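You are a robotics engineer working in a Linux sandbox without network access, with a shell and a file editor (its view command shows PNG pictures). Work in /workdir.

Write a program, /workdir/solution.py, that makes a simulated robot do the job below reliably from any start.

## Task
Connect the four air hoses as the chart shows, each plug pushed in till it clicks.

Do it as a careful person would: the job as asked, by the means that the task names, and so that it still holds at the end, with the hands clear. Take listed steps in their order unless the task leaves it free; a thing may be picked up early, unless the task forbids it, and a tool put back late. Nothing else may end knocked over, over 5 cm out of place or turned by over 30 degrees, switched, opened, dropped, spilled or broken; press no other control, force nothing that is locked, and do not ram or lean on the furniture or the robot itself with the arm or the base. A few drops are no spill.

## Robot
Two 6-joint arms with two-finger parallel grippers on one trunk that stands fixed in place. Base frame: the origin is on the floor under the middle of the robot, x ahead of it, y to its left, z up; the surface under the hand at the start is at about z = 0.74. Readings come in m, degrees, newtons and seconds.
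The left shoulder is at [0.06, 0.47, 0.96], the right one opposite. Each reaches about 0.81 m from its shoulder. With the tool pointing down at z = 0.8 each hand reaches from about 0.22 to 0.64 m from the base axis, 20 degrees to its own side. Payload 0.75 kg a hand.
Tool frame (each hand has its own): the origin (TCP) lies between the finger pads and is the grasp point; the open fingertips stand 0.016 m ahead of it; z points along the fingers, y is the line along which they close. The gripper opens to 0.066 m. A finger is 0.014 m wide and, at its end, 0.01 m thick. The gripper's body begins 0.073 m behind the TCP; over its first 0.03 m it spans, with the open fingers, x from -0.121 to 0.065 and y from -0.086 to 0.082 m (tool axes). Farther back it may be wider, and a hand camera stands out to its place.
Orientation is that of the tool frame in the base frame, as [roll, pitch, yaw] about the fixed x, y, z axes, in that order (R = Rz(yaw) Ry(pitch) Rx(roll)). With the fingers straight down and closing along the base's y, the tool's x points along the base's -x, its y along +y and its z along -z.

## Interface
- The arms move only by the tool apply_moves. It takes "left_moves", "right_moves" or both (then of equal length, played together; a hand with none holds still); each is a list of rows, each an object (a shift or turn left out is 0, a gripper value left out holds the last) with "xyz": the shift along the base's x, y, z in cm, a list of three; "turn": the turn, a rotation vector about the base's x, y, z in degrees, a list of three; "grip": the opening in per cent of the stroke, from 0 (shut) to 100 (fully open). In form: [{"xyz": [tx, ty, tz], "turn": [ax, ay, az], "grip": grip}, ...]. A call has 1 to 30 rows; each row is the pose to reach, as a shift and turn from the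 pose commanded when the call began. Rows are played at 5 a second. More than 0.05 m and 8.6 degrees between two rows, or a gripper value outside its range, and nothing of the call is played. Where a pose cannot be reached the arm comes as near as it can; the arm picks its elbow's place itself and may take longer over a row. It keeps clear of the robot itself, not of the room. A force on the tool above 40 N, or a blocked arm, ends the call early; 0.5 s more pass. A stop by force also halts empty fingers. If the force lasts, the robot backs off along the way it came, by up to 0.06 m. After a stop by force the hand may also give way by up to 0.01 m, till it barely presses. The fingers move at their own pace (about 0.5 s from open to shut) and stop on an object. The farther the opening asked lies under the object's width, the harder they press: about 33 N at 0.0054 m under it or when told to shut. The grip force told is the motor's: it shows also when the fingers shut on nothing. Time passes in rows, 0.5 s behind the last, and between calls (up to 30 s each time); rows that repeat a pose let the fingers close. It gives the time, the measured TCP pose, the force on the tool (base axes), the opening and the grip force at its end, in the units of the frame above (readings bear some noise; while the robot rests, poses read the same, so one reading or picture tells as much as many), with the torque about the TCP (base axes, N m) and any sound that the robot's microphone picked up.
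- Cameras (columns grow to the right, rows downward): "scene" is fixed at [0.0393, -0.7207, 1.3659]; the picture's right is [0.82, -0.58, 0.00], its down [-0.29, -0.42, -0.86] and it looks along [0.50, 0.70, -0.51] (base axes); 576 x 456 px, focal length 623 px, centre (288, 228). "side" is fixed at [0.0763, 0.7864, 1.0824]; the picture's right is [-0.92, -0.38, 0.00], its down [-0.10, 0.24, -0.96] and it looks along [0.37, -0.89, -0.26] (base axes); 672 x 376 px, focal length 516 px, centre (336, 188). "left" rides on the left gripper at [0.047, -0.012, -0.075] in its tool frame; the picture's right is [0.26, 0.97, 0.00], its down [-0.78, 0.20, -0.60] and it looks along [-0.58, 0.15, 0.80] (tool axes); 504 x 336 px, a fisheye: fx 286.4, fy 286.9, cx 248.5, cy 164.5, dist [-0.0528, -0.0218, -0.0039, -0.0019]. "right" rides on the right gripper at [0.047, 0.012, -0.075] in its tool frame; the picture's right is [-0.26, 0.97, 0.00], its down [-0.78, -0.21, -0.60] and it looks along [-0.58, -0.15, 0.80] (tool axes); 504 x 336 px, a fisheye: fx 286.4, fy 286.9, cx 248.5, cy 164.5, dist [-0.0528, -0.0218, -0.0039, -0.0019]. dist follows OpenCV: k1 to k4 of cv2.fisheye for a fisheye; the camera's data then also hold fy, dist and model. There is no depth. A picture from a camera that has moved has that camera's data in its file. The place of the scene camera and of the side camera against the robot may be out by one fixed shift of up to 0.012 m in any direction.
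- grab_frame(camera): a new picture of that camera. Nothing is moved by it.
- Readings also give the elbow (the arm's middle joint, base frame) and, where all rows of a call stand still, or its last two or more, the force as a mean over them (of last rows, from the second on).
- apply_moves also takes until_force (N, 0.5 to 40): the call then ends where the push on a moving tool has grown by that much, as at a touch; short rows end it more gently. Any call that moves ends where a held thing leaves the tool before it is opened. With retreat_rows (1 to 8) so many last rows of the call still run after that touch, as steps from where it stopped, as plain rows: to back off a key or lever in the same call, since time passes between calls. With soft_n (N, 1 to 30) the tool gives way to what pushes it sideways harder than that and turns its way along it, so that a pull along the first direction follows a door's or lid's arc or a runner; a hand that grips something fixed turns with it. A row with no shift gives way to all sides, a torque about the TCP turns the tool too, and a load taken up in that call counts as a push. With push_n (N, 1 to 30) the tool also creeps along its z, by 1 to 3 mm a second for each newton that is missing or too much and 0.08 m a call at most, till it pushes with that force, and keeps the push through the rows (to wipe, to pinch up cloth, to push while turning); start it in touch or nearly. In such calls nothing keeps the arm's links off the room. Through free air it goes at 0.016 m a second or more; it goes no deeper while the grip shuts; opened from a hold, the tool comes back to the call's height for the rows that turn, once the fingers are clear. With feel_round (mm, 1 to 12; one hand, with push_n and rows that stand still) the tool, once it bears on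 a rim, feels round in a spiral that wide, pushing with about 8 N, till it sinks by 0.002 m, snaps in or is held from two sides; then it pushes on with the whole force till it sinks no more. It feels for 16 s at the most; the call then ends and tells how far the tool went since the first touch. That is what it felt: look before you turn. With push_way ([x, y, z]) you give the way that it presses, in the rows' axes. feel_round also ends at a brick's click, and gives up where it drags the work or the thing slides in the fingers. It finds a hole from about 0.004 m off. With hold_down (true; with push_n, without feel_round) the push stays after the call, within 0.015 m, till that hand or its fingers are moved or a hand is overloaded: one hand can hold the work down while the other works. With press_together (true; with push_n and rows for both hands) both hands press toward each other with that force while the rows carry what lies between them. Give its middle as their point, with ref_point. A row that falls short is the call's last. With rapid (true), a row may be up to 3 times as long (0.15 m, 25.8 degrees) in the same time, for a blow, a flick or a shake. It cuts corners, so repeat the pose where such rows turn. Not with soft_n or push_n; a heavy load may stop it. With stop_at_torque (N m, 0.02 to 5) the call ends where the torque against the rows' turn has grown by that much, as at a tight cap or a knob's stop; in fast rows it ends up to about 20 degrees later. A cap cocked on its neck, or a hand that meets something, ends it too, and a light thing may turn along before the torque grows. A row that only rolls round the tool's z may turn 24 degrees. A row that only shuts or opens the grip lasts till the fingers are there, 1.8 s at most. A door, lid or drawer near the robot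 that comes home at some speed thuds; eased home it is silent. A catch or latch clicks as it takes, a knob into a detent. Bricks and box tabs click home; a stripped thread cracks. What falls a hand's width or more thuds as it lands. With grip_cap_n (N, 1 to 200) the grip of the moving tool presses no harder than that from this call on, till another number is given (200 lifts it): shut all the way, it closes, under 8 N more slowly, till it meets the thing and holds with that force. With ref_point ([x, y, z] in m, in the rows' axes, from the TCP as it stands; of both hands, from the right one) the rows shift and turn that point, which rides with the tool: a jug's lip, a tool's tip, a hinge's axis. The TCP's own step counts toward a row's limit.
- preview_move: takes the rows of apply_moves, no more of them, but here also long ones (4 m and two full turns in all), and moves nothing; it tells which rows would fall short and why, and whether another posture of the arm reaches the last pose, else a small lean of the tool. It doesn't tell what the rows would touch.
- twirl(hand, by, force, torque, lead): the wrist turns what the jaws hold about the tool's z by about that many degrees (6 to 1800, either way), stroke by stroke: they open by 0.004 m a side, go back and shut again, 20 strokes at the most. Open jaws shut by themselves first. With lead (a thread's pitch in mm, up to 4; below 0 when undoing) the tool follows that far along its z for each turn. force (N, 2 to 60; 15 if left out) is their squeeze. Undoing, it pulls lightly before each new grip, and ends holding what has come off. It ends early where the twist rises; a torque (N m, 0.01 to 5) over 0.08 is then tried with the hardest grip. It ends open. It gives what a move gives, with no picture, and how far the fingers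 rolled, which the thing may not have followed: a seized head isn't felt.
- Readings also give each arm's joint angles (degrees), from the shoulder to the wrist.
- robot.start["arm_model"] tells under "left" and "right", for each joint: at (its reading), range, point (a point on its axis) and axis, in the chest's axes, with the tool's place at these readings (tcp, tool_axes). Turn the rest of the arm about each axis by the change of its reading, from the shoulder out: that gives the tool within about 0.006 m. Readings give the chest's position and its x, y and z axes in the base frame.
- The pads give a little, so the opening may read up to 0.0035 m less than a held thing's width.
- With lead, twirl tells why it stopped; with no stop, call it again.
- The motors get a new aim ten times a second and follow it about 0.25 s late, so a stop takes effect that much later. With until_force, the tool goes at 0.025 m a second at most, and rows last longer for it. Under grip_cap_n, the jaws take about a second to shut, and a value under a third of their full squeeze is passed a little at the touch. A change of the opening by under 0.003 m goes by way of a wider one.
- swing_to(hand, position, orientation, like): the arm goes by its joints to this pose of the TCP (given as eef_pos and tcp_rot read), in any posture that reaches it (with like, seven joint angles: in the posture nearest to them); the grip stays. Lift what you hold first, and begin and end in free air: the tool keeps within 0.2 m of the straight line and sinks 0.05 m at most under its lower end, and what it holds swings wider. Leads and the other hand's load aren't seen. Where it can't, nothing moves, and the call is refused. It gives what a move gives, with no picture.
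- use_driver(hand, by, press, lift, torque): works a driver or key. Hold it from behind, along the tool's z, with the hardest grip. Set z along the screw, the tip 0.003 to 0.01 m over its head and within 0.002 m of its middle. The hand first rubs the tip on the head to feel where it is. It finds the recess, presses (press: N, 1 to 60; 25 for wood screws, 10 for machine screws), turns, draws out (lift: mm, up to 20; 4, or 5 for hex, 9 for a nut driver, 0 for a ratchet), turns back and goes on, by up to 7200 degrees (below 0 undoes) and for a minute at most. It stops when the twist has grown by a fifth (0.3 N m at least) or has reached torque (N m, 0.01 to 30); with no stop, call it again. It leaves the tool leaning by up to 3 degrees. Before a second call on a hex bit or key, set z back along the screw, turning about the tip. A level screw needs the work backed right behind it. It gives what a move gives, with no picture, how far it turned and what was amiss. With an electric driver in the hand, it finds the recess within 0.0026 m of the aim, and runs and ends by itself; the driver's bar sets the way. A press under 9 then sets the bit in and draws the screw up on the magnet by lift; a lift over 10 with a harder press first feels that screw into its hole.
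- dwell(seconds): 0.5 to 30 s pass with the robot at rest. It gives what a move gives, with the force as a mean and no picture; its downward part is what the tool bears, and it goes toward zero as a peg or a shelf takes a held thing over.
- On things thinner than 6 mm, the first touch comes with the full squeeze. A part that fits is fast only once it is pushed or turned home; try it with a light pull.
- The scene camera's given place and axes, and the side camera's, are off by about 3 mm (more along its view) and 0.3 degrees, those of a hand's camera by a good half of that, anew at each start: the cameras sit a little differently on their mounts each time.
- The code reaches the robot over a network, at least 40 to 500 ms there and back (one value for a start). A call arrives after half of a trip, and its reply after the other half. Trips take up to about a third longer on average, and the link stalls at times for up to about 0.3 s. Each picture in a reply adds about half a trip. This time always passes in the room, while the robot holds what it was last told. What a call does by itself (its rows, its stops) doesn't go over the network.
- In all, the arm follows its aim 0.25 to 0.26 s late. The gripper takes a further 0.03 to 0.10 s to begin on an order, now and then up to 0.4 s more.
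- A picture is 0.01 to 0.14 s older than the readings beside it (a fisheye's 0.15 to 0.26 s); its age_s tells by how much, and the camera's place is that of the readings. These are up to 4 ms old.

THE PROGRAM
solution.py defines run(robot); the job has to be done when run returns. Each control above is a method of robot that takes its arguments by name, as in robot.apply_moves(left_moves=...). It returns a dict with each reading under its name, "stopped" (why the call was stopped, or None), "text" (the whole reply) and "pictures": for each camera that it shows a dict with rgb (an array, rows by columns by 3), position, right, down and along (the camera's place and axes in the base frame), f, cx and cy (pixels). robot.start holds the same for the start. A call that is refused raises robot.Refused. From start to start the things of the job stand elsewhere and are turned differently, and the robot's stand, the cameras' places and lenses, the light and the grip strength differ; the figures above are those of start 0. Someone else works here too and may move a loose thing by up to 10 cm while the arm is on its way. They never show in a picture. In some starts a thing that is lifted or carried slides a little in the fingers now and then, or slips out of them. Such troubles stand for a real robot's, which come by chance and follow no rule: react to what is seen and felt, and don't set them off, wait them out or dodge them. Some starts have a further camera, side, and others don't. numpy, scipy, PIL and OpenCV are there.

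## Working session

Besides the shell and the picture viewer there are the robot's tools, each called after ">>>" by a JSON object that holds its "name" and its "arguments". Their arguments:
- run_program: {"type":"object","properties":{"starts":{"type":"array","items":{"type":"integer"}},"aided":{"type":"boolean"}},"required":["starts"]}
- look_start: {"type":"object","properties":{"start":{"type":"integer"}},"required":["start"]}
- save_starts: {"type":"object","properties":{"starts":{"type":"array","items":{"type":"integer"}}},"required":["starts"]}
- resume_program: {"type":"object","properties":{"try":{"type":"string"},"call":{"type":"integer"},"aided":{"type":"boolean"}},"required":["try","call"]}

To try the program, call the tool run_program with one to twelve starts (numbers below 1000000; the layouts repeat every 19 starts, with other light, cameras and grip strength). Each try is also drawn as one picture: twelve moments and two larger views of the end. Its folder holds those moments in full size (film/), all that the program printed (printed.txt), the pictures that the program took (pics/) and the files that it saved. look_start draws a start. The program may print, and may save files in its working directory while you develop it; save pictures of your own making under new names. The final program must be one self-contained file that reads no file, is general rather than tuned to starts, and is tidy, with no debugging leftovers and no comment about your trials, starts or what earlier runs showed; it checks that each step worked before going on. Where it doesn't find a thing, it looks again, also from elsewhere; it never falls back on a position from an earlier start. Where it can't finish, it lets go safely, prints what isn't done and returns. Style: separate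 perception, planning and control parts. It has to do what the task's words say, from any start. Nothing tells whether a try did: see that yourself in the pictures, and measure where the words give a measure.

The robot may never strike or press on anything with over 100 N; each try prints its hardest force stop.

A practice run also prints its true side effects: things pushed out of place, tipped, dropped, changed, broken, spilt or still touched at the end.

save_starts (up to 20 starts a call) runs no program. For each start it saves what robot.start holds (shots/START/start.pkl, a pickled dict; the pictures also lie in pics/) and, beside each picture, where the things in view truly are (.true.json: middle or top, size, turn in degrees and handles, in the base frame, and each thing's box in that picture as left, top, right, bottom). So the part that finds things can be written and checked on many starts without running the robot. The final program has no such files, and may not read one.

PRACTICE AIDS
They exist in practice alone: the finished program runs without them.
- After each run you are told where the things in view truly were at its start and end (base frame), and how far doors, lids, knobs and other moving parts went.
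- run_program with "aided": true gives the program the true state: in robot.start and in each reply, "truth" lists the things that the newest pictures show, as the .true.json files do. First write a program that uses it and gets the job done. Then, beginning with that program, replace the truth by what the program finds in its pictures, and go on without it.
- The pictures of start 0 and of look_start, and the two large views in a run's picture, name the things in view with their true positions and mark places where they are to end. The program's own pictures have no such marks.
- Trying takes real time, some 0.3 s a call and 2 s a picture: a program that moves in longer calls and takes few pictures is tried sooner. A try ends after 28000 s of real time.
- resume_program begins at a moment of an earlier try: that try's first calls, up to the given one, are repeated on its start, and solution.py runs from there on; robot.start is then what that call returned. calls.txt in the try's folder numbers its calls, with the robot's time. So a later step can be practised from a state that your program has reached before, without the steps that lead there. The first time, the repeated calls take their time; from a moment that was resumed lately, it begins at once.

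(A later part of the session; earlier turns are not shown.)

```bash
cd /workdir; ls; ls src runs; wc -l src/*.py; cat build.sh; cat src/p0_geometry.py
```

```text
__pycache__
an1.py
an2.py
an3.py
an4.py
an5.py
an6.py
an7.py
an8.py
ba.pkl
base_exp.py
build.sh
cam.py
err.pkl
init.pkl
kin.py
mont.py
pics
runs
shots
solution.py
src
start0
t_cal.py
t_chartgeo.py
t_enter.py
t_held.py
t_kin.py
t_kp.py
t_lack.py
t_look.py
t_plan.py
t_plug.py
t_rec.py
t_view.py
v
runs:
002_start13
003_start1
003_start4
003_start7
004_start0
005_start4
006_start1
007_start1
008_start1
009_start12
009_start9
010_start0
010_start1
010_start9

src:
dev.py
p0_geometry.py
p1_perception.py
p2_plugs.py
p4_planning.py
p5_control.py
p6_job.py
   70 src/dev.py
  225 src/p0_geometry.py
  345 src/p1_perception.py
  286 src/p2_plugs.py
  293 src/p4_planning.py
  385 src/p5_control.py
  162 src/p6_job.py
 1766 total
#!/bin/bash
cd /workdir/src
if [ "$1" = final ]; then cat p?_*.py > ../solution.py; else cat p?_*.py dev.py > ../solution.py; fi
python3 -m py_compile ../solution.py && wc -l ../solution.py
"""Connects four air hoses between a valve block and four devices, as the hose chart shows.

Geometry    frames, arm kinematics and the measures of plugs, fixture and gripper
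Perception  finds fixture, chart and plugs in the hand cameras and calibrates the arms on the way
Planning    chooses the next plug, the arm, the grasp and, where needed, a place to hand it over
Control     moves the soft arms precisely, picks, lays down and inserts plugs
Job         repeats look, plan and act until every plug is seen to be home

Lengths are in metres, angles in radians unless a name says otherwise, poses are 4 x 4 matrices.
"""
import functools
import itertools
from dataclasses import dataclass

import cv2
import numpy as np
from scipy.ndimage import map_coordinates
from scipy.optimize import linear_sum_assignment
from scipy.spatial.transform import Rotation

# ======================================================================================
# Geometry
# ======================================================================================

HANDS = ("left", "right")
SIDE = {"left": 1, "right": -1}
COLOURS = ("red", "yellow", "green", "blue")
X, Y, Z = np.eye(3)

TABLE_Z = 0.74

# Plug frame: origin in the middle of the eight-sided barrel, x toward the nipple.
BARREL_RADIUS = 0.008
BARREL_HALF = 0.014
PLUG_TIP = 0.028
PLUG_TAIL = -0.022
NIPPLE_LENGTH = PLUG_TIP - BARREL_HALF
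HOSE_LENGTH = 0.45

# Fixture frame: origin on the common face, in the middle of the row of ports; x points inward.
PORT_HEIGHT = 0.04
PORT_Y = np.array([0.285, 0.172, 0.066, 0.022, -0.022, -0.066, -0.172, -0.285])
VALVE_PORTS = (2, 3, 4, 5)
DEVICE_PORTS = (0, 1, 6, 7)
RING_RADII = (0.0104, 0.00655, 0.0042)
NUMBER_PLATE = (0.00975, 0.0172, 0.0372)
NAME_PLATE = (0.0289, 0.0193, 0.0364)
FIXTURE_BOXES = np.array(
    [[(0.0, -0.088, -0.04), (0.045, 0.088, 0.04)], [(0.005, -0.082, 0.04), (0.04, 0.082, 0.07)]]
    + [[(0.0, y - 0.03, -0.04), (0.045, y + 0.03, 0.04)] for y in PORT_Y[list(DEVICE_PORTS)]]
    + [[(front, PORT_Y[port] - half, 0.04), (0.042, PORT_Y[port] + half, top)]
       for port, front, half, top in ((0, 0.002, 0.02, 0.082), (1, 0.008, 0.028, 0.108),
                                      (6, 0.002, 0.02, 0.082), (7, 0.01, 0.012, 0.087))])

# Tool frame: sections of a finger as (z, half width in x, thickness in y).
FINGER_SECTIONS = ((0.016, 0.006, 0.002), (-0.012, 0.014, 0.014), (-0.032, 0.022, 0.025),
                   (-0.05, 0.028, 0.029), (-0.073, 0.021, 0.029))
HAND_BOXES = np.array([[(-0.02, -0.08, -0.099), (0.02, 0.08, -0.073)],
                       [(-0.042, -0.021, -0.135), (0.01, 0.021, -0.099)],
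                       [(-0.121, -0.021, -0.137), (-0.068, 0.021, -0.095)],
                       [(0.04, -0.035, -0.095), (0.065, 0.035, -0.072)],
                       [(-0.04, -0.04, -0.22), (0.04, 0.04, -0.135)]])
FULL_OPENING = 0.066


def turn(axis, angle):
    return cv2.Rodrigues(np.asarray(axis, float) * angle)[0]


def frame(rotation=np.eye(3), position=(0, 0, 0)):
    pose = np.eye(4)
    pose[:3, :3], pose[:3, 3] = rotation, position
    return pose


def inverse(pose):
    return frame(pose[:3, :3].T, -pose[:3, :3].T @ pose[:3, 3])


def carry(pose, points):
    return np.asarray(points) @ pose[:3, :3].T + pose[:3, 3]


def moved(pose, shift):
    """The pose shifted along the axes that it is given in."""
    return frame(pose[:3, :3], pose[:3, 3] + shift)


def twisted(pose, twist):
    """The pose shifted and turned (rotation vector) along its own axes."""
    return pose @ frame(turn(twist[3:6], 1.0), twist[:3])


def twist_between(first, second):
    step = inverse(first) @ second
    return np.r_[step[:3, 3], Rotation.from_matrix(step[:3, :3]).as_rotvec()]


def distance(first, second):
    return np.linalg.norm(first[:3, 3] - second[:3, 3])


def heading(pose):
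    return np.arctan2(pose[1, 0], pose[0, 0])


def unit(vectors):
    return vectors / np.linalg.norm(vectors, axis=-1, keepdims=True)


def nearest_rotation(matrix):
    left, _, right = np.linalg.svd(matrix)
    return left @ right


def angle_about(axis, first, second):
    return np.arctan2(np.linalg.det([axis, first, second]),
                      first @ second - (axis @ first) * (axis @ second))


def tool_axes(yaw, lean, roll=0.0):
    """Fingers down, leaning toward the heading yaw, the hand rolled about that heading."""
    return turn(Z, yaw) @ turn(X, roll) @ turn(Y, -lean) @ np.diag([-1.0, 1.0, -1.0])


def lying_pose(x, y, yaw):
    """A plug that lies flat on the table."""
    return frame(turn(Z, yaw), (x, y, TABLE_Z + BARREL_RADIUS))


def port_pose(fixture, port, depth=NIPPLE_LENGTH, roll=0.0):
    """A plug on a port's axis, its tip this deep behind the face."""
    return fixture @ frame(turn(X, roll), (depth - PLUG_TIP, PORT_Y[port], 0))


def held_pose(axis, place):
    """The pose in the tool's frame of a plug with this axis, its z on the side of the wrist."""
    across = unit(np.cross(axis, Z))
    return frame(np.c_[axis, across, np.cross(axis, across)], place)


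def squared(held):
    """A plug's pose in the tool's frame as the flat pads leave it: in their middle plane."""
    return held_pose(unit(held[:3, 0] * (1, 0, 1)), held[:3, 3] * (1, 0, 1))


def prism(radius, start, end):
    """The corners of an eight-sided rod along x."""
    angles = np.pi / 8 + np.arange(8) * np.pi / 4
    ring = np.c_[np.zeros(8), np.cos(angles), np.sin(angles)] * radius / np.cos(np.pi / 8)
    return np.vstack([ring + start * X, ring + end * X])


BARREL = prism(BARREL_RADIUS, -BARREL_HALF, BARREL_HALF)
NIPPLE = prism(0.004, BARREL_HALF, PLUG_TIP)


def finger_sections(opening, side):
    """The four corners of each cross-section of one finger, from the tip back."""
    return np.array([[(x * half, side * (opening / 2 + y * thick), z)
                      for x, y in ((1, 0), (1, 1), (-1, 1), (-1, 0))]
                     for z, half, thick in FINGER_SECTIONS])


class Chain:
    """Kinematics of a six-joint arm with a spherical wrist."""

    JOINTS = [0, 1, 3, 4, 5, 6]

    def __init__(self, model, chest):
        angles = np.radians(model["at"])[self.JOINTS]
        self.limits = np.radians(model["range"])[self.JOINTS]
        self.axes = unit(np.array(model["axis"])[self.JOINTS]) @ chest[:3, :3].T
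        self.points = carry(chest, np.array(model["point"])[self.JOINTS])
        self.tool = chest @ frame(nearest_rotation(np.array(model["tool_axes"]).T), model["tcp"])
        self.ahead = turn(self.axes[0], -angles[0]) @ (self.points[4] - self.points[1])
        self.tool, self.axes, self.points = self.posture(-angles)
        self.wrist = carry(inverse(self.tool), self.points[4])

    def posture(self, angles):
        """The tool's pose, and each joint's axis and a point on it."""
        rotation, shift, axes, points = np.eye(3), np.zeros(3), [], []
        for axis, point, angle in zip(self.axes, self.points, angles):
            axes.append(rotation @ axis)
            points.append(rotation @ point + shift)
            rotation = rotation @ turn(axis, angle)
            shift = points[-1] - rotation @ point
        return frame(rotation, shift) @ self.tool, np.array(axes), np.array(points)

    def forward(self, angles):
        return self.posture(angles)[0]

    def torques(self, angles, force):
        """The joint torques with which the tool exerts this force."""
        tool, axes, points = self.posture(angles)
        return np.cross(axes, tool[:3, 3] - points) @ force

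    def holding_torques(self, angles):
        """The joint torques that bear the weight of upper arm, forearm and hand."""
        tool, axes, points = self.posture(angles)
        parts = (((points[1] + points[2]) / 2, 7.8, 2), ((points[2] + points[4]) / 2, 8.8, 4),
                 (carry(tool, (0, 0, -0.11)), 8.8, 6))
        return sum(weight * np.cross(axes, middle - points)[:, 2] * (np.arange(6) < joints)
                   for middle, weight, joints in parts)

    def solve(self, pose):
        """Joint angles for a tool pose, elbow up and wrist bent down; stretched if out of reach."""
        axes, points = self.axes, self.points
        reach = carry(pose, self.wrist) - points[1]
        upper, fore = points[2] - points[1], points[4] - points[2]
        cosine = ((reach @ reach - upper @ upper - fore @ fore)
                  / (2 * np.linalg.norm(upper) * np.linalg.norm(fore)))
        elbow = np.arccos(np.clip(cosine, -1, 1)) - angle_about(axes[2], upper, fore)
        waist = angle_about(axes[0], self.ahead, reach)
        shoulder = angle_about(axes[1], upper + turn(axes[2], elbow) @ fore,
                               turn(axes[0], -waist) @ reach)
        arm = turn(axes[0], waist) @ turn(axes[1], shoulder) @ turn(axes[2], elbow)
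        rest = arm.T @ pose[:3, :3] @ self.tool[:3, :3].T
        bend = np.arccos(np.clip(axes[5] @ rest @ axes[5], -1, 1))
        forearm = angle_about(axes[3], turn(axes[4], bend) @ axes[5], rest @ axes[5])
        rest = (turn(axes[3], forearm) @ turn(axes[4], bend)).T @ rest
        spin = angle_about(axes[5], axes[4], rest @ axes[4])
        return np.array([waist, shoulder, elbow, forearm, bend, spin])
```

```bash
cd /workdir; cat src/p1_perception.py
```

```text
# ======================================================================================
# Perception
# ======================================================================================

def sample(image, pixels):
    return map_coordinates(image, [pixels[..., 1], pixels[..., 0]], order=1, mode="nearest")


def grown(mask, pixels):
    disc = cv2.getStructuringElement(cv2.MORPH_ELLIPSE, (2 * pixels + 1, 2 * pixels + 1))
    return cv2.dilate(mask.astype(np.uint8), disc) > 0


def fill_hull(image, pixels):
    hull = cv2.convexHull(np.round(pixels * 16).astype(np.int32))
    cv2.fillConvexPoly(image, hull, 1, shift=4)
    return image


class Picture:
    """A hand camera's picture, split into colour layers, with the camera's pose."""

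    def __init__(self, data, camera, tool, opening):
        self.camera, self.tool = camera, tool
        self.focal = np.array([data["f"], data.get("fy", data["f"])])
        self.centre = np.array([data["cx"], data["cy"]])
        self.distortion = np.r_[np.asarray(data["dist"])[::-1], 1.0]
        self.shape = data["rgb"].shape[:2]
        self._split_colours(data["rgb"].astype(np.float32))
        self.hidden = self._fingers(opening)

    def _split_colours(self, rgb):
        grey = rgb.mean(axis=2)
        bright = grey > 0.7 * np.percentile(grey, 90)
        rgb = cv2.GaussianBlur(rgb / np.median(rgb[bright], axis=0).astype(np.float32), (0, 0), 0.7)
        red, green, blue = np.moveaxis(rgb, 2, 0)
        self.layers = {"red": red - np.maximum(green, blue),
                       "yellow": np.minimum(red, green) - blue - np.abs(red - green) / 2,
                       "green": green - np.maximum(red, blue),
                       "blue": blue - red,
                       "brass": (red + green) / 2 - blue,
                       "light": rgb.mean(axis=2),
                       "dark": -rgb.mean(axis=2)}
        self.value = rgb.max(axis=2)
        purity = {"red": 0.33, "yellow": 0.3, "green": 0.2, "blue": 0.42}
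        self.masks = {colour: self.layers[colour] > purity[colour] * (self.value + 0.08)
                      for colour in COLOURS}
        self.traces = {colour: self.layers[colour] > 0.6 * purity[colour] * (self.value + 0.08)
                       for colour in COLOURS}

    def _fingers(self, opening):
        region = np.zeros(self.shape, np.uint8)
        for side in (-1, 1):
            sections = carry(self.tool, finger_sections(opening, side))
            steps = np.concatenate([np.linspace(a, b, 4) for a, b in zip(sections, sections[1:])])
            for pair in zip(steps, steps[1:]):
                fill_hull(region, self.project(np.vstack(pair)))
        dark = cv2.morphologyEx((self.value < 0.45).astype(np.uint8), cv2.MORPH_OPEN, np.ones((2, 2)))
        coloured = np.any(list(self.masks.values()), axis=0)
        return grown(grown(region, 14) & (dark > 0) & ~coloured, 2)

    def project(self, points):
        local = (np.asarray(points) - self.camera[:3, 3]) @ self.camera[:3, :3]
        radius = np.maximum(np.hypot(local[..., 0], local[..., 1]), 1e-9)
        angle = np.minimum(np.arctan2(radius, local[..., 2]), 1.35)
        scale = angle * np.polyval(self.distortion, angle ** 2) / radius
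        return local[..., :2] * scale[..., None] * self.focal + self.centre

    def rays(self, pixels):
        flat = (np.asarray(pixels) - self.centre) / self.focal
        radius = angle = np.maximum(np.linalg.norm(flat, axis=-1, keepdims=True), 1e-9)
        for _ in range(10):
            angle = np.minimum(radius / np.polyval(self.distortion, angle ** 2), 1.35)
        local = np.concatenate([flat / radius * np.sin(angle), np.cos(angle)], axis=-1)
        return local @ self.camera[:3, :3].T

    def on_level(self, pixels, height):
        """Where the pixels' rays meet a level plane; far away if they miss it."""
        rays = self.rays(pixels)
        return self.camera[:3, 3] + rays * (height - self.camera[2, 3]) / np.minimum(rays[..., 2:], -0.02)

    def range_to(self, points):
        return np.linalg.norm(np.asarray(points) - self.camera[:3, 3], axis=-1)

    def shows(self, pixels, border=4):
        """Which pixels lie in the picture and are not hidden."""
        size = np.array(self.shape[::-1])
        inside = np.all((pixels >= border) & (pixels <= size - 1 - border), axis=-1)
        cells = np.clip(np.round(pixels).astype(int), 0, size - 1)
        return inside & ~self.hidden[cells[..., 1], cells[..., 0]]

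    def silhouette(self, points):
        return fill_hull(np.zeros(self.shape, np.uint8), self.project(points)) > 0

    def flattened(self, image, points):
        """The image resampled on a grid of points."""
        pixels = self.project(points).astype(np.float32)
        return cv2.remap(image.astype(np.float32), pixels[..., 0], pixels[..., 1], cv2.INTER_LINEAR)


# --- fitting models to edges ----------------------------------------------------------

@dataclass
class Fit:
    pose: np.ndarray
    information: np.ndarray
    edges: int
    support: float


def find_edges(layer, pixels, normals, reach):
    """Offset along each normal and steepness of the nearest place where the layer falls off."""
    steps = np.arange(-reach - 1, reach + 1.01, 0.5)
    profile = sample(layer, pixels[:, None] + steps[None, :, None] * normals[:, None])
    fall, steps = profile[:, :-2] - profile[:, 2:], steps[1:-1]
    rows = np.arange(len(pixels))
    best = (fall * np.exp(-0.6 * (steps / reach) ** 2))[:, 1:-1].argmax(axis=1) + 1
    for _ in range(2):
        climb = np.sign(fall[rows, best + 1] - fall[rows, best - 1]).astype(int)
        higher = fall[rows, best + climb] > fall[rows, best]
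        best = np.clip(best + climb * higher, 1, len(steps) - 2)
    before, peak, after = (fall[rows, best + shift] for shift in (-1, 0, 1))
    offset = steps[best] + 0.25 * (before - after) / np.minimum(before - 2 * peak + after, -1e-6)
    return offset, peak * ((peak >= before) & (peak >= after))


def fit_outline(picture, outline, expected, spread, reaches, start=None, faintest=0.035):
    """The pose at which a model's outline meets the picture's edges.

    outline(pose) gives points in the model's frame, their outward normals in the picture and
    the layers that they show in. spread is the covariance of the twist from the expected pose.
    A seventh unknown takes up the swelling of outlines by blur.
    """
    prior = np.zeros((7, 7))
    prior[:6, :6], prior[6, 6] = np.linalg.inv(spread), 1 / 0.25 ** 2
    state = np.r_[np.zeros(6) if start is None else twist_between(expected, start), 0.0]
    for reach in reaches:
        points, normals, layers = outline(twisted(expected, state))
        pixels = picture.project(carry(twisted(expected, state), points))
        offsets, steepness = np.zeros((2, len(points)))
        for name in set(layers):
            rows = layers == name
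            offsets[rows], steepness[rows] = find_edges(picture.layers[name], pixels[rows],
                                                        normals[rows], reach)
        found = steepness > faintest
        if found.sum() < 8:
            return None
        points, normals = points[found], normals[found]
        targets = pixels[found] + offsets[found, None] * normals

        def misses(trial):
            seen = picture.project(carry(twisted(expected, trial), points))
            return ((seen - targets) * normals).sum(axis=1) + trial[6]

        slopes = np.array([misses(state + 1e-5 * step) - misses(state) for step in np.eye(7)]).T / 1e-5
        for _ in range(4):
            miss = misses(state)
            weights = 1 / (1 + (miss / (0.25 * reach)) ** 2) / max(0.6, 0.3 * reach) ** 2
            data = (slopes.T * weights) @ slopes
            state = state - np.linalg.solve(data + prior, slopes.T @ (weights * miss) + prior @ state)
    edges = int((np.abs(misses(state)) < 1).sum())
    information = data[:6, :6] - np.outer(data[6, :6], data[6, :6]) / (data[6, 6] + prior[6, 6])
    return Fit(twisted(expected, state), information, edges, edges / len(found))


# --- the fixture ----------------------------------------------------------------------

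def face_edges():
    """Points on the edges of the ports and plates: place, outward direction, layer and port."""
    angles = np.arange(20) * np.pi / 10
    circle = np.c_[np.zeros(20), np.cos(angles), np.sin(angles)]
    edges = []
    for port, centre in enumerate(np.outer(PORT_Y, Y)):
        for radius, sign, layer in zip(RING_RADII, (1, -1, 1), ("brass", "brass", "dark")):
            edges += [(centre + radius * way, sign * way, layer, port) for way in circle]
        (half, low, high), layer = (NAME_PLATE, "light") if port in DEVICE_PORTS else (NUMBER_PLATE, "dark")
        for y in np.linspace(-0.8 * half, 0.8 * half, 10):
            edges += [(centre + (0, y, low), -Z, layer, port), (centre + (0, y, high), Z, layer, port)]
        for z in np.linspace(low + 0.003, high - 0.003, 5):
            edges += [(centre + (0, -half, z), -Y, layer, port), (centre + (0, half, z), Y, layer, port)]
    return [np.array(column) for column in zip(*edges)]


FACE_EDGES = face_edges()


def fit_face(picture, expected, spread, taken, start=None):
    """The fixture's pose by the edges of its free ports and of its plates."""
    points, outward, layers, ports = FACE_EDGES
    usable = ~(np.isin(ports, list(taken)) & (points[:, 2] < 0.012))
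    hoses = grown(picture.masks["red"] | picture.masks["green"] | picture.masks["blue"], 2)

    def outline(pose):
        pixels = picture.project(carry(pose, points))
        along = picture.project(carry(pose, points + 0.001 * np.cross(outward, X))) - pixels
        out = picture.project(carry(pose, points + 0.001 * outward)) - pixels
        normals = unit(along[:, ::-1] * (1, -1) + 1e-9)
        scale = (normals * out).sum(axis=1)
        normals *= np.sign(scale)[:, None]
        keep = (usable & (np.abs(scale) > np.where(points[:, 2] < 0.012, 0.65, 0.4))
                & picture.shows(pixels + 2 * normals) & picture.shows(pixels - 2 * normals)
                & (sample(hoses.astype(np.float32), pixels) == 0))
        return points[keep], normals[keep], layers[keep]

    return fit_outline(picture, outline, expected, spread, (5, 3, 2, 2), start)


def find_rings(picture, near):
    """Pixels of brass rings, looked for on an upright plane through the point near."""
    ys, zs = np.meshgrid(np.arange(-0.55, 0.55, 0.001), np.arange(-0.08, 0.08, 0.001))
    grid = near + np.dstack([np.zeros_like(ys), ys, zs])
    brass = picture.flattened(picture.layers["brass"] / (picture.layers["light"] + 0.12), grid)
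    best = np.zeros_like(brass)
    for scale in (0.7, 0.85, 1.0, 1.2):
        half = int(14 * scale)
        radius = np.hypot(*np.mgrid[-half:half + 1, -half:half + 1]) / scale
        ring = cv2.GaussianBlur(((radius > 6) & (radius < 10)).astype(np.float32), (0, 0), 1.2)
        ring -= ring.mean()
        padded = cv2.copyMakeBorder(brass, half, half, half, half, cv2.BORDER_CONSTANT)
        contrast = cv2.matchTemplate(padded, ring, cv2.TM_CCORR) / (ring ** 2).sum()
        best = np.maximum(best, cv2.matchTemplate(padded, ring, cv2.TM_CCOEFF_NORMED) * (contrast > 0.12))
    peaks = (best == cv2.dilate(best, np.ones((15, 15)))) & (best > 0.62)
    return picture.project(grid[peaks])


def match_rings(picture, expected, spread, needed):
    """A rough pose of the fixture from the pattern of its rings, and how many rings agree."""
    rings = find_rings(picture, expected[:3, 3])
    prior = np.linalg.inv(spread)
    ports = np.outer(PORT_Y, Y)

    def seen(twist):
        return picture.project(carry(twisted(expected, twist), ports))

    def adjust(twist, port_rows, ring_rows):
        for _ in range(3):
            base = seen(twist)[port_rows]
            slopes = np.array([(seen(twist + 1e-5 * step)[port_rows] - base).ravel()
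                               for step in np.eye(6)]).T / 1e-5
            miss = (base - rings[ring_rows]).ravel()
            twist = twist - np.linalg.solve(slopes.T @ slopes + prior, slopes.T @ miss + prior @ twist)
        return twist

    best, best_score = None, -np.inf
    for port, ring in itertools.product(range(len(ports)), range(len(rings))):
        twist, port_rows = adjust(np.zeros(6), [port], [ring]), []
        if twist @ prior @ twist > 16:
            continue
        for allowance in (0.2, 0.15, 0.08, 0.0):
            gaps = np.linalg.norm(seen(twist)[:, None] - rings[None], axis=2)
            apart = np.linalg.norm(seen(twist) - rings[ring], axis=1)
            limit = 3 + allowance * apart * (apart < 80 if allowance == 0.2 else 1)
            port_rows = np.flatnonzero((gaps.min(axis=1) < limit)
                                       & (gaps.argmin(axis=0)[gaps.argmin(axis=1)] == np.arange(len(ports))))
            if len(port_rows):
                twist = adjust(twist, port_rows, gaps.argmin(axis=1)[port_rows])
        score = len(port_rows) - 0.1 * twist @ prior @ twist
        if len(port_rows) >= needed and score > best_score:
            best, best_score = twisted(expected, twist), score
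    return best


class Calibration:
    """The arms' joint offsets, the cameras' mounts and the fixture's place, from views of its face.

    The unknowns are, for each hand, six joint offsets and a twist of the camera, and then the
    fixture's x, y, height above its usual one, and yaw.
    """

    ARM_SPREAD = np.r_[np.radians([2, 2, 2, 3, 3, 3]), 0.0015, 0.0015, 0.002, np.radians([0.25] * 3)]
    FIXTURE_SPREAD = np.array([0.06, 0.12, 0.001, np.radians(3)])
    FIXTURE_GUESS = np.array([0.53, 0.0, 0.0, 0.0])
    VIEW_SPREAD = np.r_[[0.0004] * 3, np.radians([0.15] * 3)]

    def __init__(self, chains, mounts):
        self.chains, self.mounts = chains, mounts
        self.prior = np.diag(np.r_[self.ARM_SPREAD, self.ARM_SPREAD, self.FIXTURE_SPREAD] ** -2.0)
        self.values = np.zeros(28)
        self.covariance = np.linalg.inv(self.prior)
        self.views = []

    @staticmethod
    def _block(hand):
        return slice(12 * HANDS.index(hand), 12 * HANDS.index(hand) + 12)

    def offsets(self, hand):
        return self.values[self._block(hand)][:6]

    def mount(self, hand):
        return twisted(self.mounts[hand], self.values[self._block(hand)][6:])

    def tool(self, hand, joints):
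        """The true pose of the tool at these joint readings."""
        return self.chains[hand].forward(joints + self.offsets(hand))

    def joints(self, hand, pose):
        """The joint readings at which the tool truly has this pose."""
        return self.chains[hand].solve(pose) - self.offsets(hand)

    @property
    def fixture(self):
        x, y, lift, yaw = self.FIXTURE_GUESS + self.values[24:]
        return frame(turn(Z, yaw), (x, y, TABLE_Z + PORT_HEIGHT + lift))

    def count(self, hand):
        return sum(view[0] == hand for view in self.views)

    def _predict(self, hand, joints):
        """The fixture as the camera should see it, its slopes by the unknowns, and a view's noise."""
        tool, axes, points = self.chains[hand].posture(joints + self.offsets(hand))
        camera, fixture = tool @ self.mount(hand), self.fixture
        local = inverse(fixture)
        eye = local @ camera
        axes, points = axes @ local[:3, :3].T, carry(local, points)
        by_joints = np.c_[np.cross(points, axes), axes].T
        by_camera = np.block([[eye[:3, :3], np.cross(eye[:3, 3], eye[:3, :3].T).T],
                              [np.zeros((3, 3)), eye[:3, :3]]])
        slopes = np.zeros((6, 28))
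        slopes[:, self._block(hand)] = -np.c_[by_joints, by_camera]
        slopes[:3, 24:27], slopes[5, 27] = local[:3, :3], 1
        noise = by_camera @ np.diag(self.VIEW_SPREAD ** 2) @ by_camera.T
        return inverse(camera) @ fixture, slopes, noise

    def spread(self, hand, joints):
        """The covariance of the fixture's pose as seen from these joint readings."""
        _, slopes, noise = self._predict(hand, joints)
        return slopes @ self.covariance @ slopes.T + noise

    def add_view(self, hand, joints, seen, information):
        """Take in a fit of the fixture (pose in the camera's frame) and solve anew."""
        self.views.append((hand, joints, seen, information))
        for _ in range(3):
            normal, pull = self.prior.copy(), self.prior @ self.values
            for view_hand, view_joints, view_seen, view_information in self.views:
                predicted, slopes, noise = self._predict(view_hand, view_joints)
                miss = twist_between(view_seen, predicted)
                weight = view_information @ np.linalg.inv(np.eye(6) + noise @ view_information)
                if len(self.views) > 6:
                    weight = weight / (1 + miss @ weight @ miss / 40)
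                normal += slopes.T @ weight @ slopes
                pull += slopes.T @ weight @ miss
            self.values = self.values - np.linalg.solve(normal, pull)
        self.covariance = np.linalg.inv(normal)
```

```bash
cd /workdir; cat src/p2_plugs.py
```

```text
# --- plugs ----------------------------------------------------------------------------

@dataclass(eq=False)
class Plug:
    """A loose plug. lead is the evidence that its pose's x points at the nipple."""
    colour: str
    pose: np.ndarray
    lead: float
    seen_from: float
    port: int = None


def reversed_pose(pose):
    return pose @ frame(turn(Z, np.pi))


def near_metal(picture, pose):
    """Corners round the nipple or ferrule, whichever is on the camera's side of the barrel."""
    end = np.sign(carry(inverse(pose), picture.camera[:3, 3])[0])
    return carry(pose, prism(0.0048, end * BARREL_HALF, end * 0.03))


def barrel_outline(picture, colour, visible):
    """The outline of a barrel, for fit_outline; visible(points, pixels) tells what may be used."""
    def outline(pose):
        corners = picture.project(carry(pose, BARREL))
        hull = cv2.convexHull(corners.astype(np.float32), returnPoints=False).ravel()
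        points, normals = [], []
        for first, second in zip(hull, np.roll(hull, -1)):
            edge = corners[second] - corners[first]
            count = int(np.linalg.norm(edge) / 2.2 + 0.3)
            normal = unit(edge[::-1] * (1, -1))
            normal *= np.sign(normal @ (corners[first] - corners.mean(axis=0)))
            for share in (np.arange(count) + 0.75) / (count + 0.5):
                points.append(BARREL[first] + share * (BARREL[second] - BARREL[first]))
                normals.append(normal)
        points, normals = np.reshape(points, (-1, 3)), np.reshape(normals, (-1, 2))
        pixels = picture.project(carry(pose, points))
        metal = picture.silhouette(near_metal(picture, pose))
        keep = visible(carry(pose, points), pixels + 1.5 * normals) & (sample(metal * 1.0, pixels) < 0.5)
        return points[keep], normals[keep], np.full(keep.sum(), colour)
    return outline


def match_barrel(picture, evidence, poses, leeway):
    """Of barrels that share a middle, the one that best covers the evidence, shifted by up to
    leeway pixels: its pose, the pixel of its middle and the share that it covers."""
    middle = picture.project(poses[0][:3, 3])
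    outlines = [picture.project(carry(pose, BARREL)) - middle for pose in poses]
    rim = max(2, round(picture.focal[0] * 0.003 / picture.range_to(poses[0][:3, 3])))
    half = int(np.abs(outlines).max()) + rim + 1
    size = 2 * (half + leeway) + 1
    shift = np.float32([[1, 0, half + leeway - middle[0]], [0, 1, half + leeway - middle[1]]])
    patch = cv2.warpAffine(evidence, shift, (size, size))
    best = (None, None, -np.inf)
    for pose, outline in zip(poses, outlines):
        inside = fill_hull(np.zeros((2 * half + 1,) * 2, np.uint8), outline + half) > 0
        metal = fill_hull(np.zeros((2 * half + 1,) * 2, np.uint8),
                          picture.project(near_metal(picture, pose)) - middle + half) > 0
        template = ((1.5 * inside - 0.5 * grown(inside, rim)) * ~(metal & inside)).astype(np.float32)
        scores = cv2.matchTemplate(patch, template, cv2.TM_CCORR)
        _, score, _, place = cv2.minMaxLoc(scores)
        if score > best[2]:
            best, area = (pose, middle + np.array(place) - leeway, score), (template > 0).sum()
    return best[0], best[1], best[2] / area


def colour_evidence(picture, colour):
    """1 where the colour shows, -1 where it doesn't, 0 where that can't be told."""
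    return np.where(picture.masks[colour], 1, np.where(picture.hidden, 0, -1)).astype(np.float32)


def hose_lead(picture, colour, pose):
    """From -1 to 1: how much more hose shows behind the barrel than ahead of it."""
    barrel = picture.silhouette(carry(pose, BARREL))
    level = np.percentile(picture.layers[colour][barrel], 60)
    covered = grown(barrel, 2) * 1.0
    along, across = np.meshgrid(np.linspace(0.025, 0.042, 8), np.linspace(-1, 1, 9), indexing="ij")
    shares = []
    for end in (-1, 1):
        stub = np.dstack([end * along, across * (0.002 + 0.3 * (along - 0.025)), -0.15 * (along - 0.025)])
        pixels = picture.project(carry(pose, stub))
        seen = (picture.shows(pixels, 1) & (sample(covered, pixels) == 0)).all(axis=1)
        strength = np.clip((sample(picture.layers[colour], pixels).max(axis=1) / level - 0.12) / 0.25, 0, 1)
        shares.append(np.where(seen, strength, 0.5).mean())
    return shares[0] - shares[1]


LYING_SPREAD = np.diag(np.r_[0.006, 0.006, 0.0012, 1e-4, np.radians([3, 15])] ** 2)


def find_lying_plugs(picture, colour, allowed):
    """The plugs of one colour that lie on the table, among the allowed pixels."""
    level = TABLE_Z + BARREL_RADIUS
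    evidence = colour_evidence(picture, colour)
    thickness = cv2.distanceTransform((picture.masks[colour] & allowed).astype(np.uint8), cv2.DIST_L2, 5)
    pixels = np.argwhere(thickness > 2.1)[:, ::-1]
    places = picture.on_level(pixels, level)
    radii = picture.focal[0] * BARREL_RADIUS / picture.range_to(places)
    fullness = thickness[pixels[:, 1], pixels[:, 0]] / radii
    plugs = []
    for _ in range(8):
        if not len(pixels) or fullness.max() < 0.47:
            break
        peak = np.minimum(fullness, 1.1).argmax()
        poses = [lying_pose(*places[peak, :2], yaw) for yaw in np.radians(np.arange(0, 180, 10))]
        pose, middle, covered = match_barrel(picture, evidence, poses, int(1.5 * radii[peak]))
        pose = frame(pose[:3, :3], picture.on_level(middle, level))
        outline = barrel_outline(picture, colour, lambda points, at: picture.shows(at, 2))
        reaches = (max(3, round(radii[peak] / 4)), 3, 2, 2)
        fit = fit_outline(picture, outline, pose, LYING_SPREAD, reaches) if covered > 0.55 else None
        used = grown(picture.silhouette(carry(pose, BARREL)), 2)
        fullness[used[pixels[:, 1], pixels[:, 0]]] = fullness[peak] = 0
        if fit and fit.support > 0.6 and fit.edges > 2.0 * radii[peak]:
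            evidence[used] = 0
            lead = hose_lead(picture, colour, fit.pose)
            plugs.append(Plug(colour, fit.pose if lead >= 0 else reversed_pose(fit.pose), abs(lead),
                              picture.range_to(fit.pose[:3, 3])))
    return plugs


HELD_SPREAD = np.diag(np.r_[0.003, 0.0015, 0.003, np.radians([4, 8, 1.5])] ** 2)


@dataclass
class Hold:
    """A plug's pose in the tool's frame; firm if it was measured and lies well between the pads."""
    pose: np.ndarray
    firm: bool


def fit_rolled_barrel(picture, colour, expected, spread, visible):
    """The best fit of a near barrel whose turn about its axis is unsure, or None."""
    level = np.median(picture.layers[colour][picture.silhouette(carry(expected, BARREL))])
    outline = barrel_outline(picture, colour, visible)
    best, needed = None, 0.5
    for roll in np.radians([0, 15, -15]):
        fit = fit_outline(picture, outline, expected @ frame(turn(X, roll)), spread, (7, 5, 3, 2, 2),
                          faintest=0.1 * level)
        if fit and fit.support > needed:
            best, needed = fit, fit.support + 0.04
    return best


def find_held_plug(picture, colour, expected, opening):
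    """How the plug sits between the fingers, or None if it isn't there."""
    eye = carry(inverse(picture.tool), picture.camera[:3, 3])

    def visible(points, pixels):
        sight = carry(inverse(picture.tool), points) - eye
        share = (np.sign(eye[1]) * (opening / 2 - 0.001) - eye[1]) / (sight[:, 1] + 1e-9)
        x, _, z = (eye + share[:, None] * sight).T
        behind_finger = (share > 0) & (z < 0.0175) & (np.abs(x) < 0.0075 + 0.3 * (0.016 - z))
        return ~behind_finger & np.all((pixels > 2) & (pixels < np.array(picture.shape[::-1]) - 3), axis=1)

    poses = [picture.tool @ frame(turn(Y, pitch) @ expected[:3, :3], expected[:3, 3])
             for pitch in np.radians(np.arange(-40, 41, 8))]
    pose, middle, covered = match_barrel(picture, colour_evidence(picture, colour), poses, 35)
    if covered < 0.4:
        return None
    pose = frame(pose[:3, :3], picture.camera[:3, 3] + picture.rays(middle) * picture.range_to(pose[:3, 3]))
    fit = fit_rolled_barrel(picture, colour, pose, HELD_SPREAD, visible)
    held = inverse(picture.tool) @ (fit.pose if fit else pose)
    axis, place = held[:3, 0], held[:3, 3]
    firm = (fit is not None and opening < 0.0172 and abs(axis[1]) < 0.1
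            and abs(place[0]) < 0.01 and place[2] < 0.0145)
    return Hold(held_pose(axis, place), firm)


SEATED_SPREAD = np.diag(np.r_[0.003, 0.0005, 0.0005, np.radians([6, 1.5, 1.5])] ** 2)


def find_seated_plug(picture, colour, fixture, port):
    """How deep the tip of a plug of this colour is in the port, or None if there is none."""
    def coverage(depth):
        inside = picture.silhouette(carry(port_pose(fixture, port, depth), BARREL)) & ~picture.hidden
        return picture.masks[colour][inside].mean() if inside.any() else 0

    depth = max(np.arange(NIPPLE_LENGTH, 0, -0.002), key=coverage)
    if coverage(depth) < 0.5:
        return None
    fit = fit_rolled_barrel(picture, colour, port_pose(fixture, port, depth), SEATED_SPREAD,
                            lambda points, pixels: picture.shows(pixels, 2))
    return carry(inverse(fixture) @ fit.pose, PLUG_TIP * X)[0] if fit else depth


class Bench:
    """What is known of the table: the loose plugs, the plugs that are home and where hoses lie."""

    CELL = 0.002
    CORNER = np.array([0.16, -0.6])

    def __init__(self):
        self.loose = []
        self.home = {}
        self.fresh = set()
        cells = np.dstack(np.mgrid[:250, :600])
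        self.grid = np.dstack([self.CORNER + self.CELL * cells, np.full(cells.shape[:2], TABLE_Z + 0.003)])
        self.hoses = {colour: np.zeros(cells.shape[:2], bool) for colour in COLOURS}
        self.surveyed = np.zeros(cells.shape[:2], bool)

    def disturb(self):
        """Things may have moved: nothing counts as freshly seen any more."""
        self.fresh.clear()
        self.surveyed[:] = False

    def wanted(self, colour):
        return 2 - list(self.home.values()).count(colour)

    def accounted_for(self):
        """Whether every plug that isn't home has been seen since the last thing was moved."""
        return all(sum(plug.colour == colour and plug in self.fresh for plug in self.loose)
                   >= self.wanted(colour) for colour in COLOURS)

    def _standing_things(self, picture, fixture):
        """The pixels where the fixture, a plug that is home or what lies beyond them shows."""
        covered = np.zeros(picture.shape, np.uint8)
        for low, high in FIXTURE_BOXES:
            corners = np.array(list(itertools.product(*zip(low, high))))
            fill_hull(covered, picture.project(carry(fixture, corners)))
        for port in self.home:
            fill_hull(covered, picture.project(carry(port_pose(fixture, port), 1.15 * BARREL)))
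        pixels = np.dstack(np.mgrid[:picture.shape[0]:4, :picture.shape[1]:4][::-1])
        places = picture.on_level(pixels, TABLE_Z)
        beyond = (carry(inverse(fixture), places)[..., 0] > 0.05) | (picture.range_to(places) > 0.6)
        beyond = cv2.resize(beyond.astype(np.uint8), picture.shape[::-1], interpolation=cv2.INTER_NEAREST)
        return (covered | beyond) > 0

    def update(self, picture, fixture):
        """Take in what a picture shows of the table; returns the plugs in it."""
        covered = self._standing_things(picture, fixture)
        found = [plug for colour in COLOURS if self.wanted(colour)
                 for plug in find_lying_plugs(picture, colour, ~covered)]
        for plug in found:
            covered |= grown(picture.silhouette(carry(plug.pose, BARREL)), 3)
        self._update_hoses(picture, covered)
        found = self._merge(found)
        self.fresh.update(found)
        self.loose = [plug for plug in self.loose if plug in found or not self._gone(picture, plug)]
        for colour in COLOURS:
            plugs = sorted((plug for plug in self.loose if plug.colour == colour),
                           key=lambda plug: (plug not in self.fresh, plug.seen_from))
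            self.loose = [plug for plug in self.loose if plug not in plugs[self.wanted(colour):]]
        return [plug for plug in found if plug in self.loose]

    def _merge(self, sightings):
        """The known plugs that the sightings belong to; the rest become known."""
        gaps = np.array([[min(0.03, distance(seen.pose, plug.pose) + (seen.colour != plug.colour))
                          for plug in self.loose] for seen in sightings]).reshape(len(sightings), len(self.loose))
        known = {row: self.loose[column] for row, column in zip(*linear_sum_assignment(gaps))
                 if gaps[row, column] < 0.03}
        for row, plug in known.items():
            seen = sightings[row]
            alike = plug.pose[:3, 0] @ seen.pose[:3, 0]
            lead = seen.lead + (np.sign(alike) * min(plug.lead, 1.5) if abs(alike) > 0.7 else 0)
            if not (plug in self.fresh and plug.seen_from < 0.7 * seen.seen_from and alike * lead > 0
                    and distance(plug.pose, seen.pose) < 0.01):
                plug.pose = seen.pose if lead >= 0 else reversed_pose(seen.pose)
                plug.seen_from = seen.seen_from
            plug.lead = abs(lead)
        self.loose += [seen for row, seen in enumerate(sightings) if row not in known]
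        return [known.get(row, seen) for row, seen in enumerate(sightings)]

    @staticmethod
    def _gone(picture, plug):
        """Whether the picture shows the plug's place, and too little of its colour there."""
        corners = carry(plug.pose, BARREL)
        if picture.range_to(plug.pose[:3, 3]) > 0.5 or not picture.shows(picture.project(corners)).all():
            return False
        return picture.masks[plug.colour][picture.silhouette(corners)].mean() < 0.3

    def _update_hoses(self, picture, covered):
        pixels = picture.project(self.grid)
        steep = picture.range_to(self.grid) < min(0.5, 2.4 * (picture.camera[2, 3] - TABLE_Z))
        seen = steep & picture.shows(pixels) & (picture.flattened(covered, self.grid) == 0)
        self.surveyed |= seen
        for colour in COLOURS:
            self.hoses[colour][seen] = picture.flattened(picture.traces[colour], self.grid)[seen] > 0.5

    def clutter(self, points, colours=COLOURS):
        """The share of these places on the table where a hose of these colours lies."""
        cells = np.round((points[:, :2] - self.CORNER) / self.CELL).astype(int)
        rows, columns = np.clip(cells, 0, np.array(self.grid.shape[:2]) - 1).T
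        return np.any([self.hoses[colour][rows, columns] for colour in colours], axis=0).mean()
```

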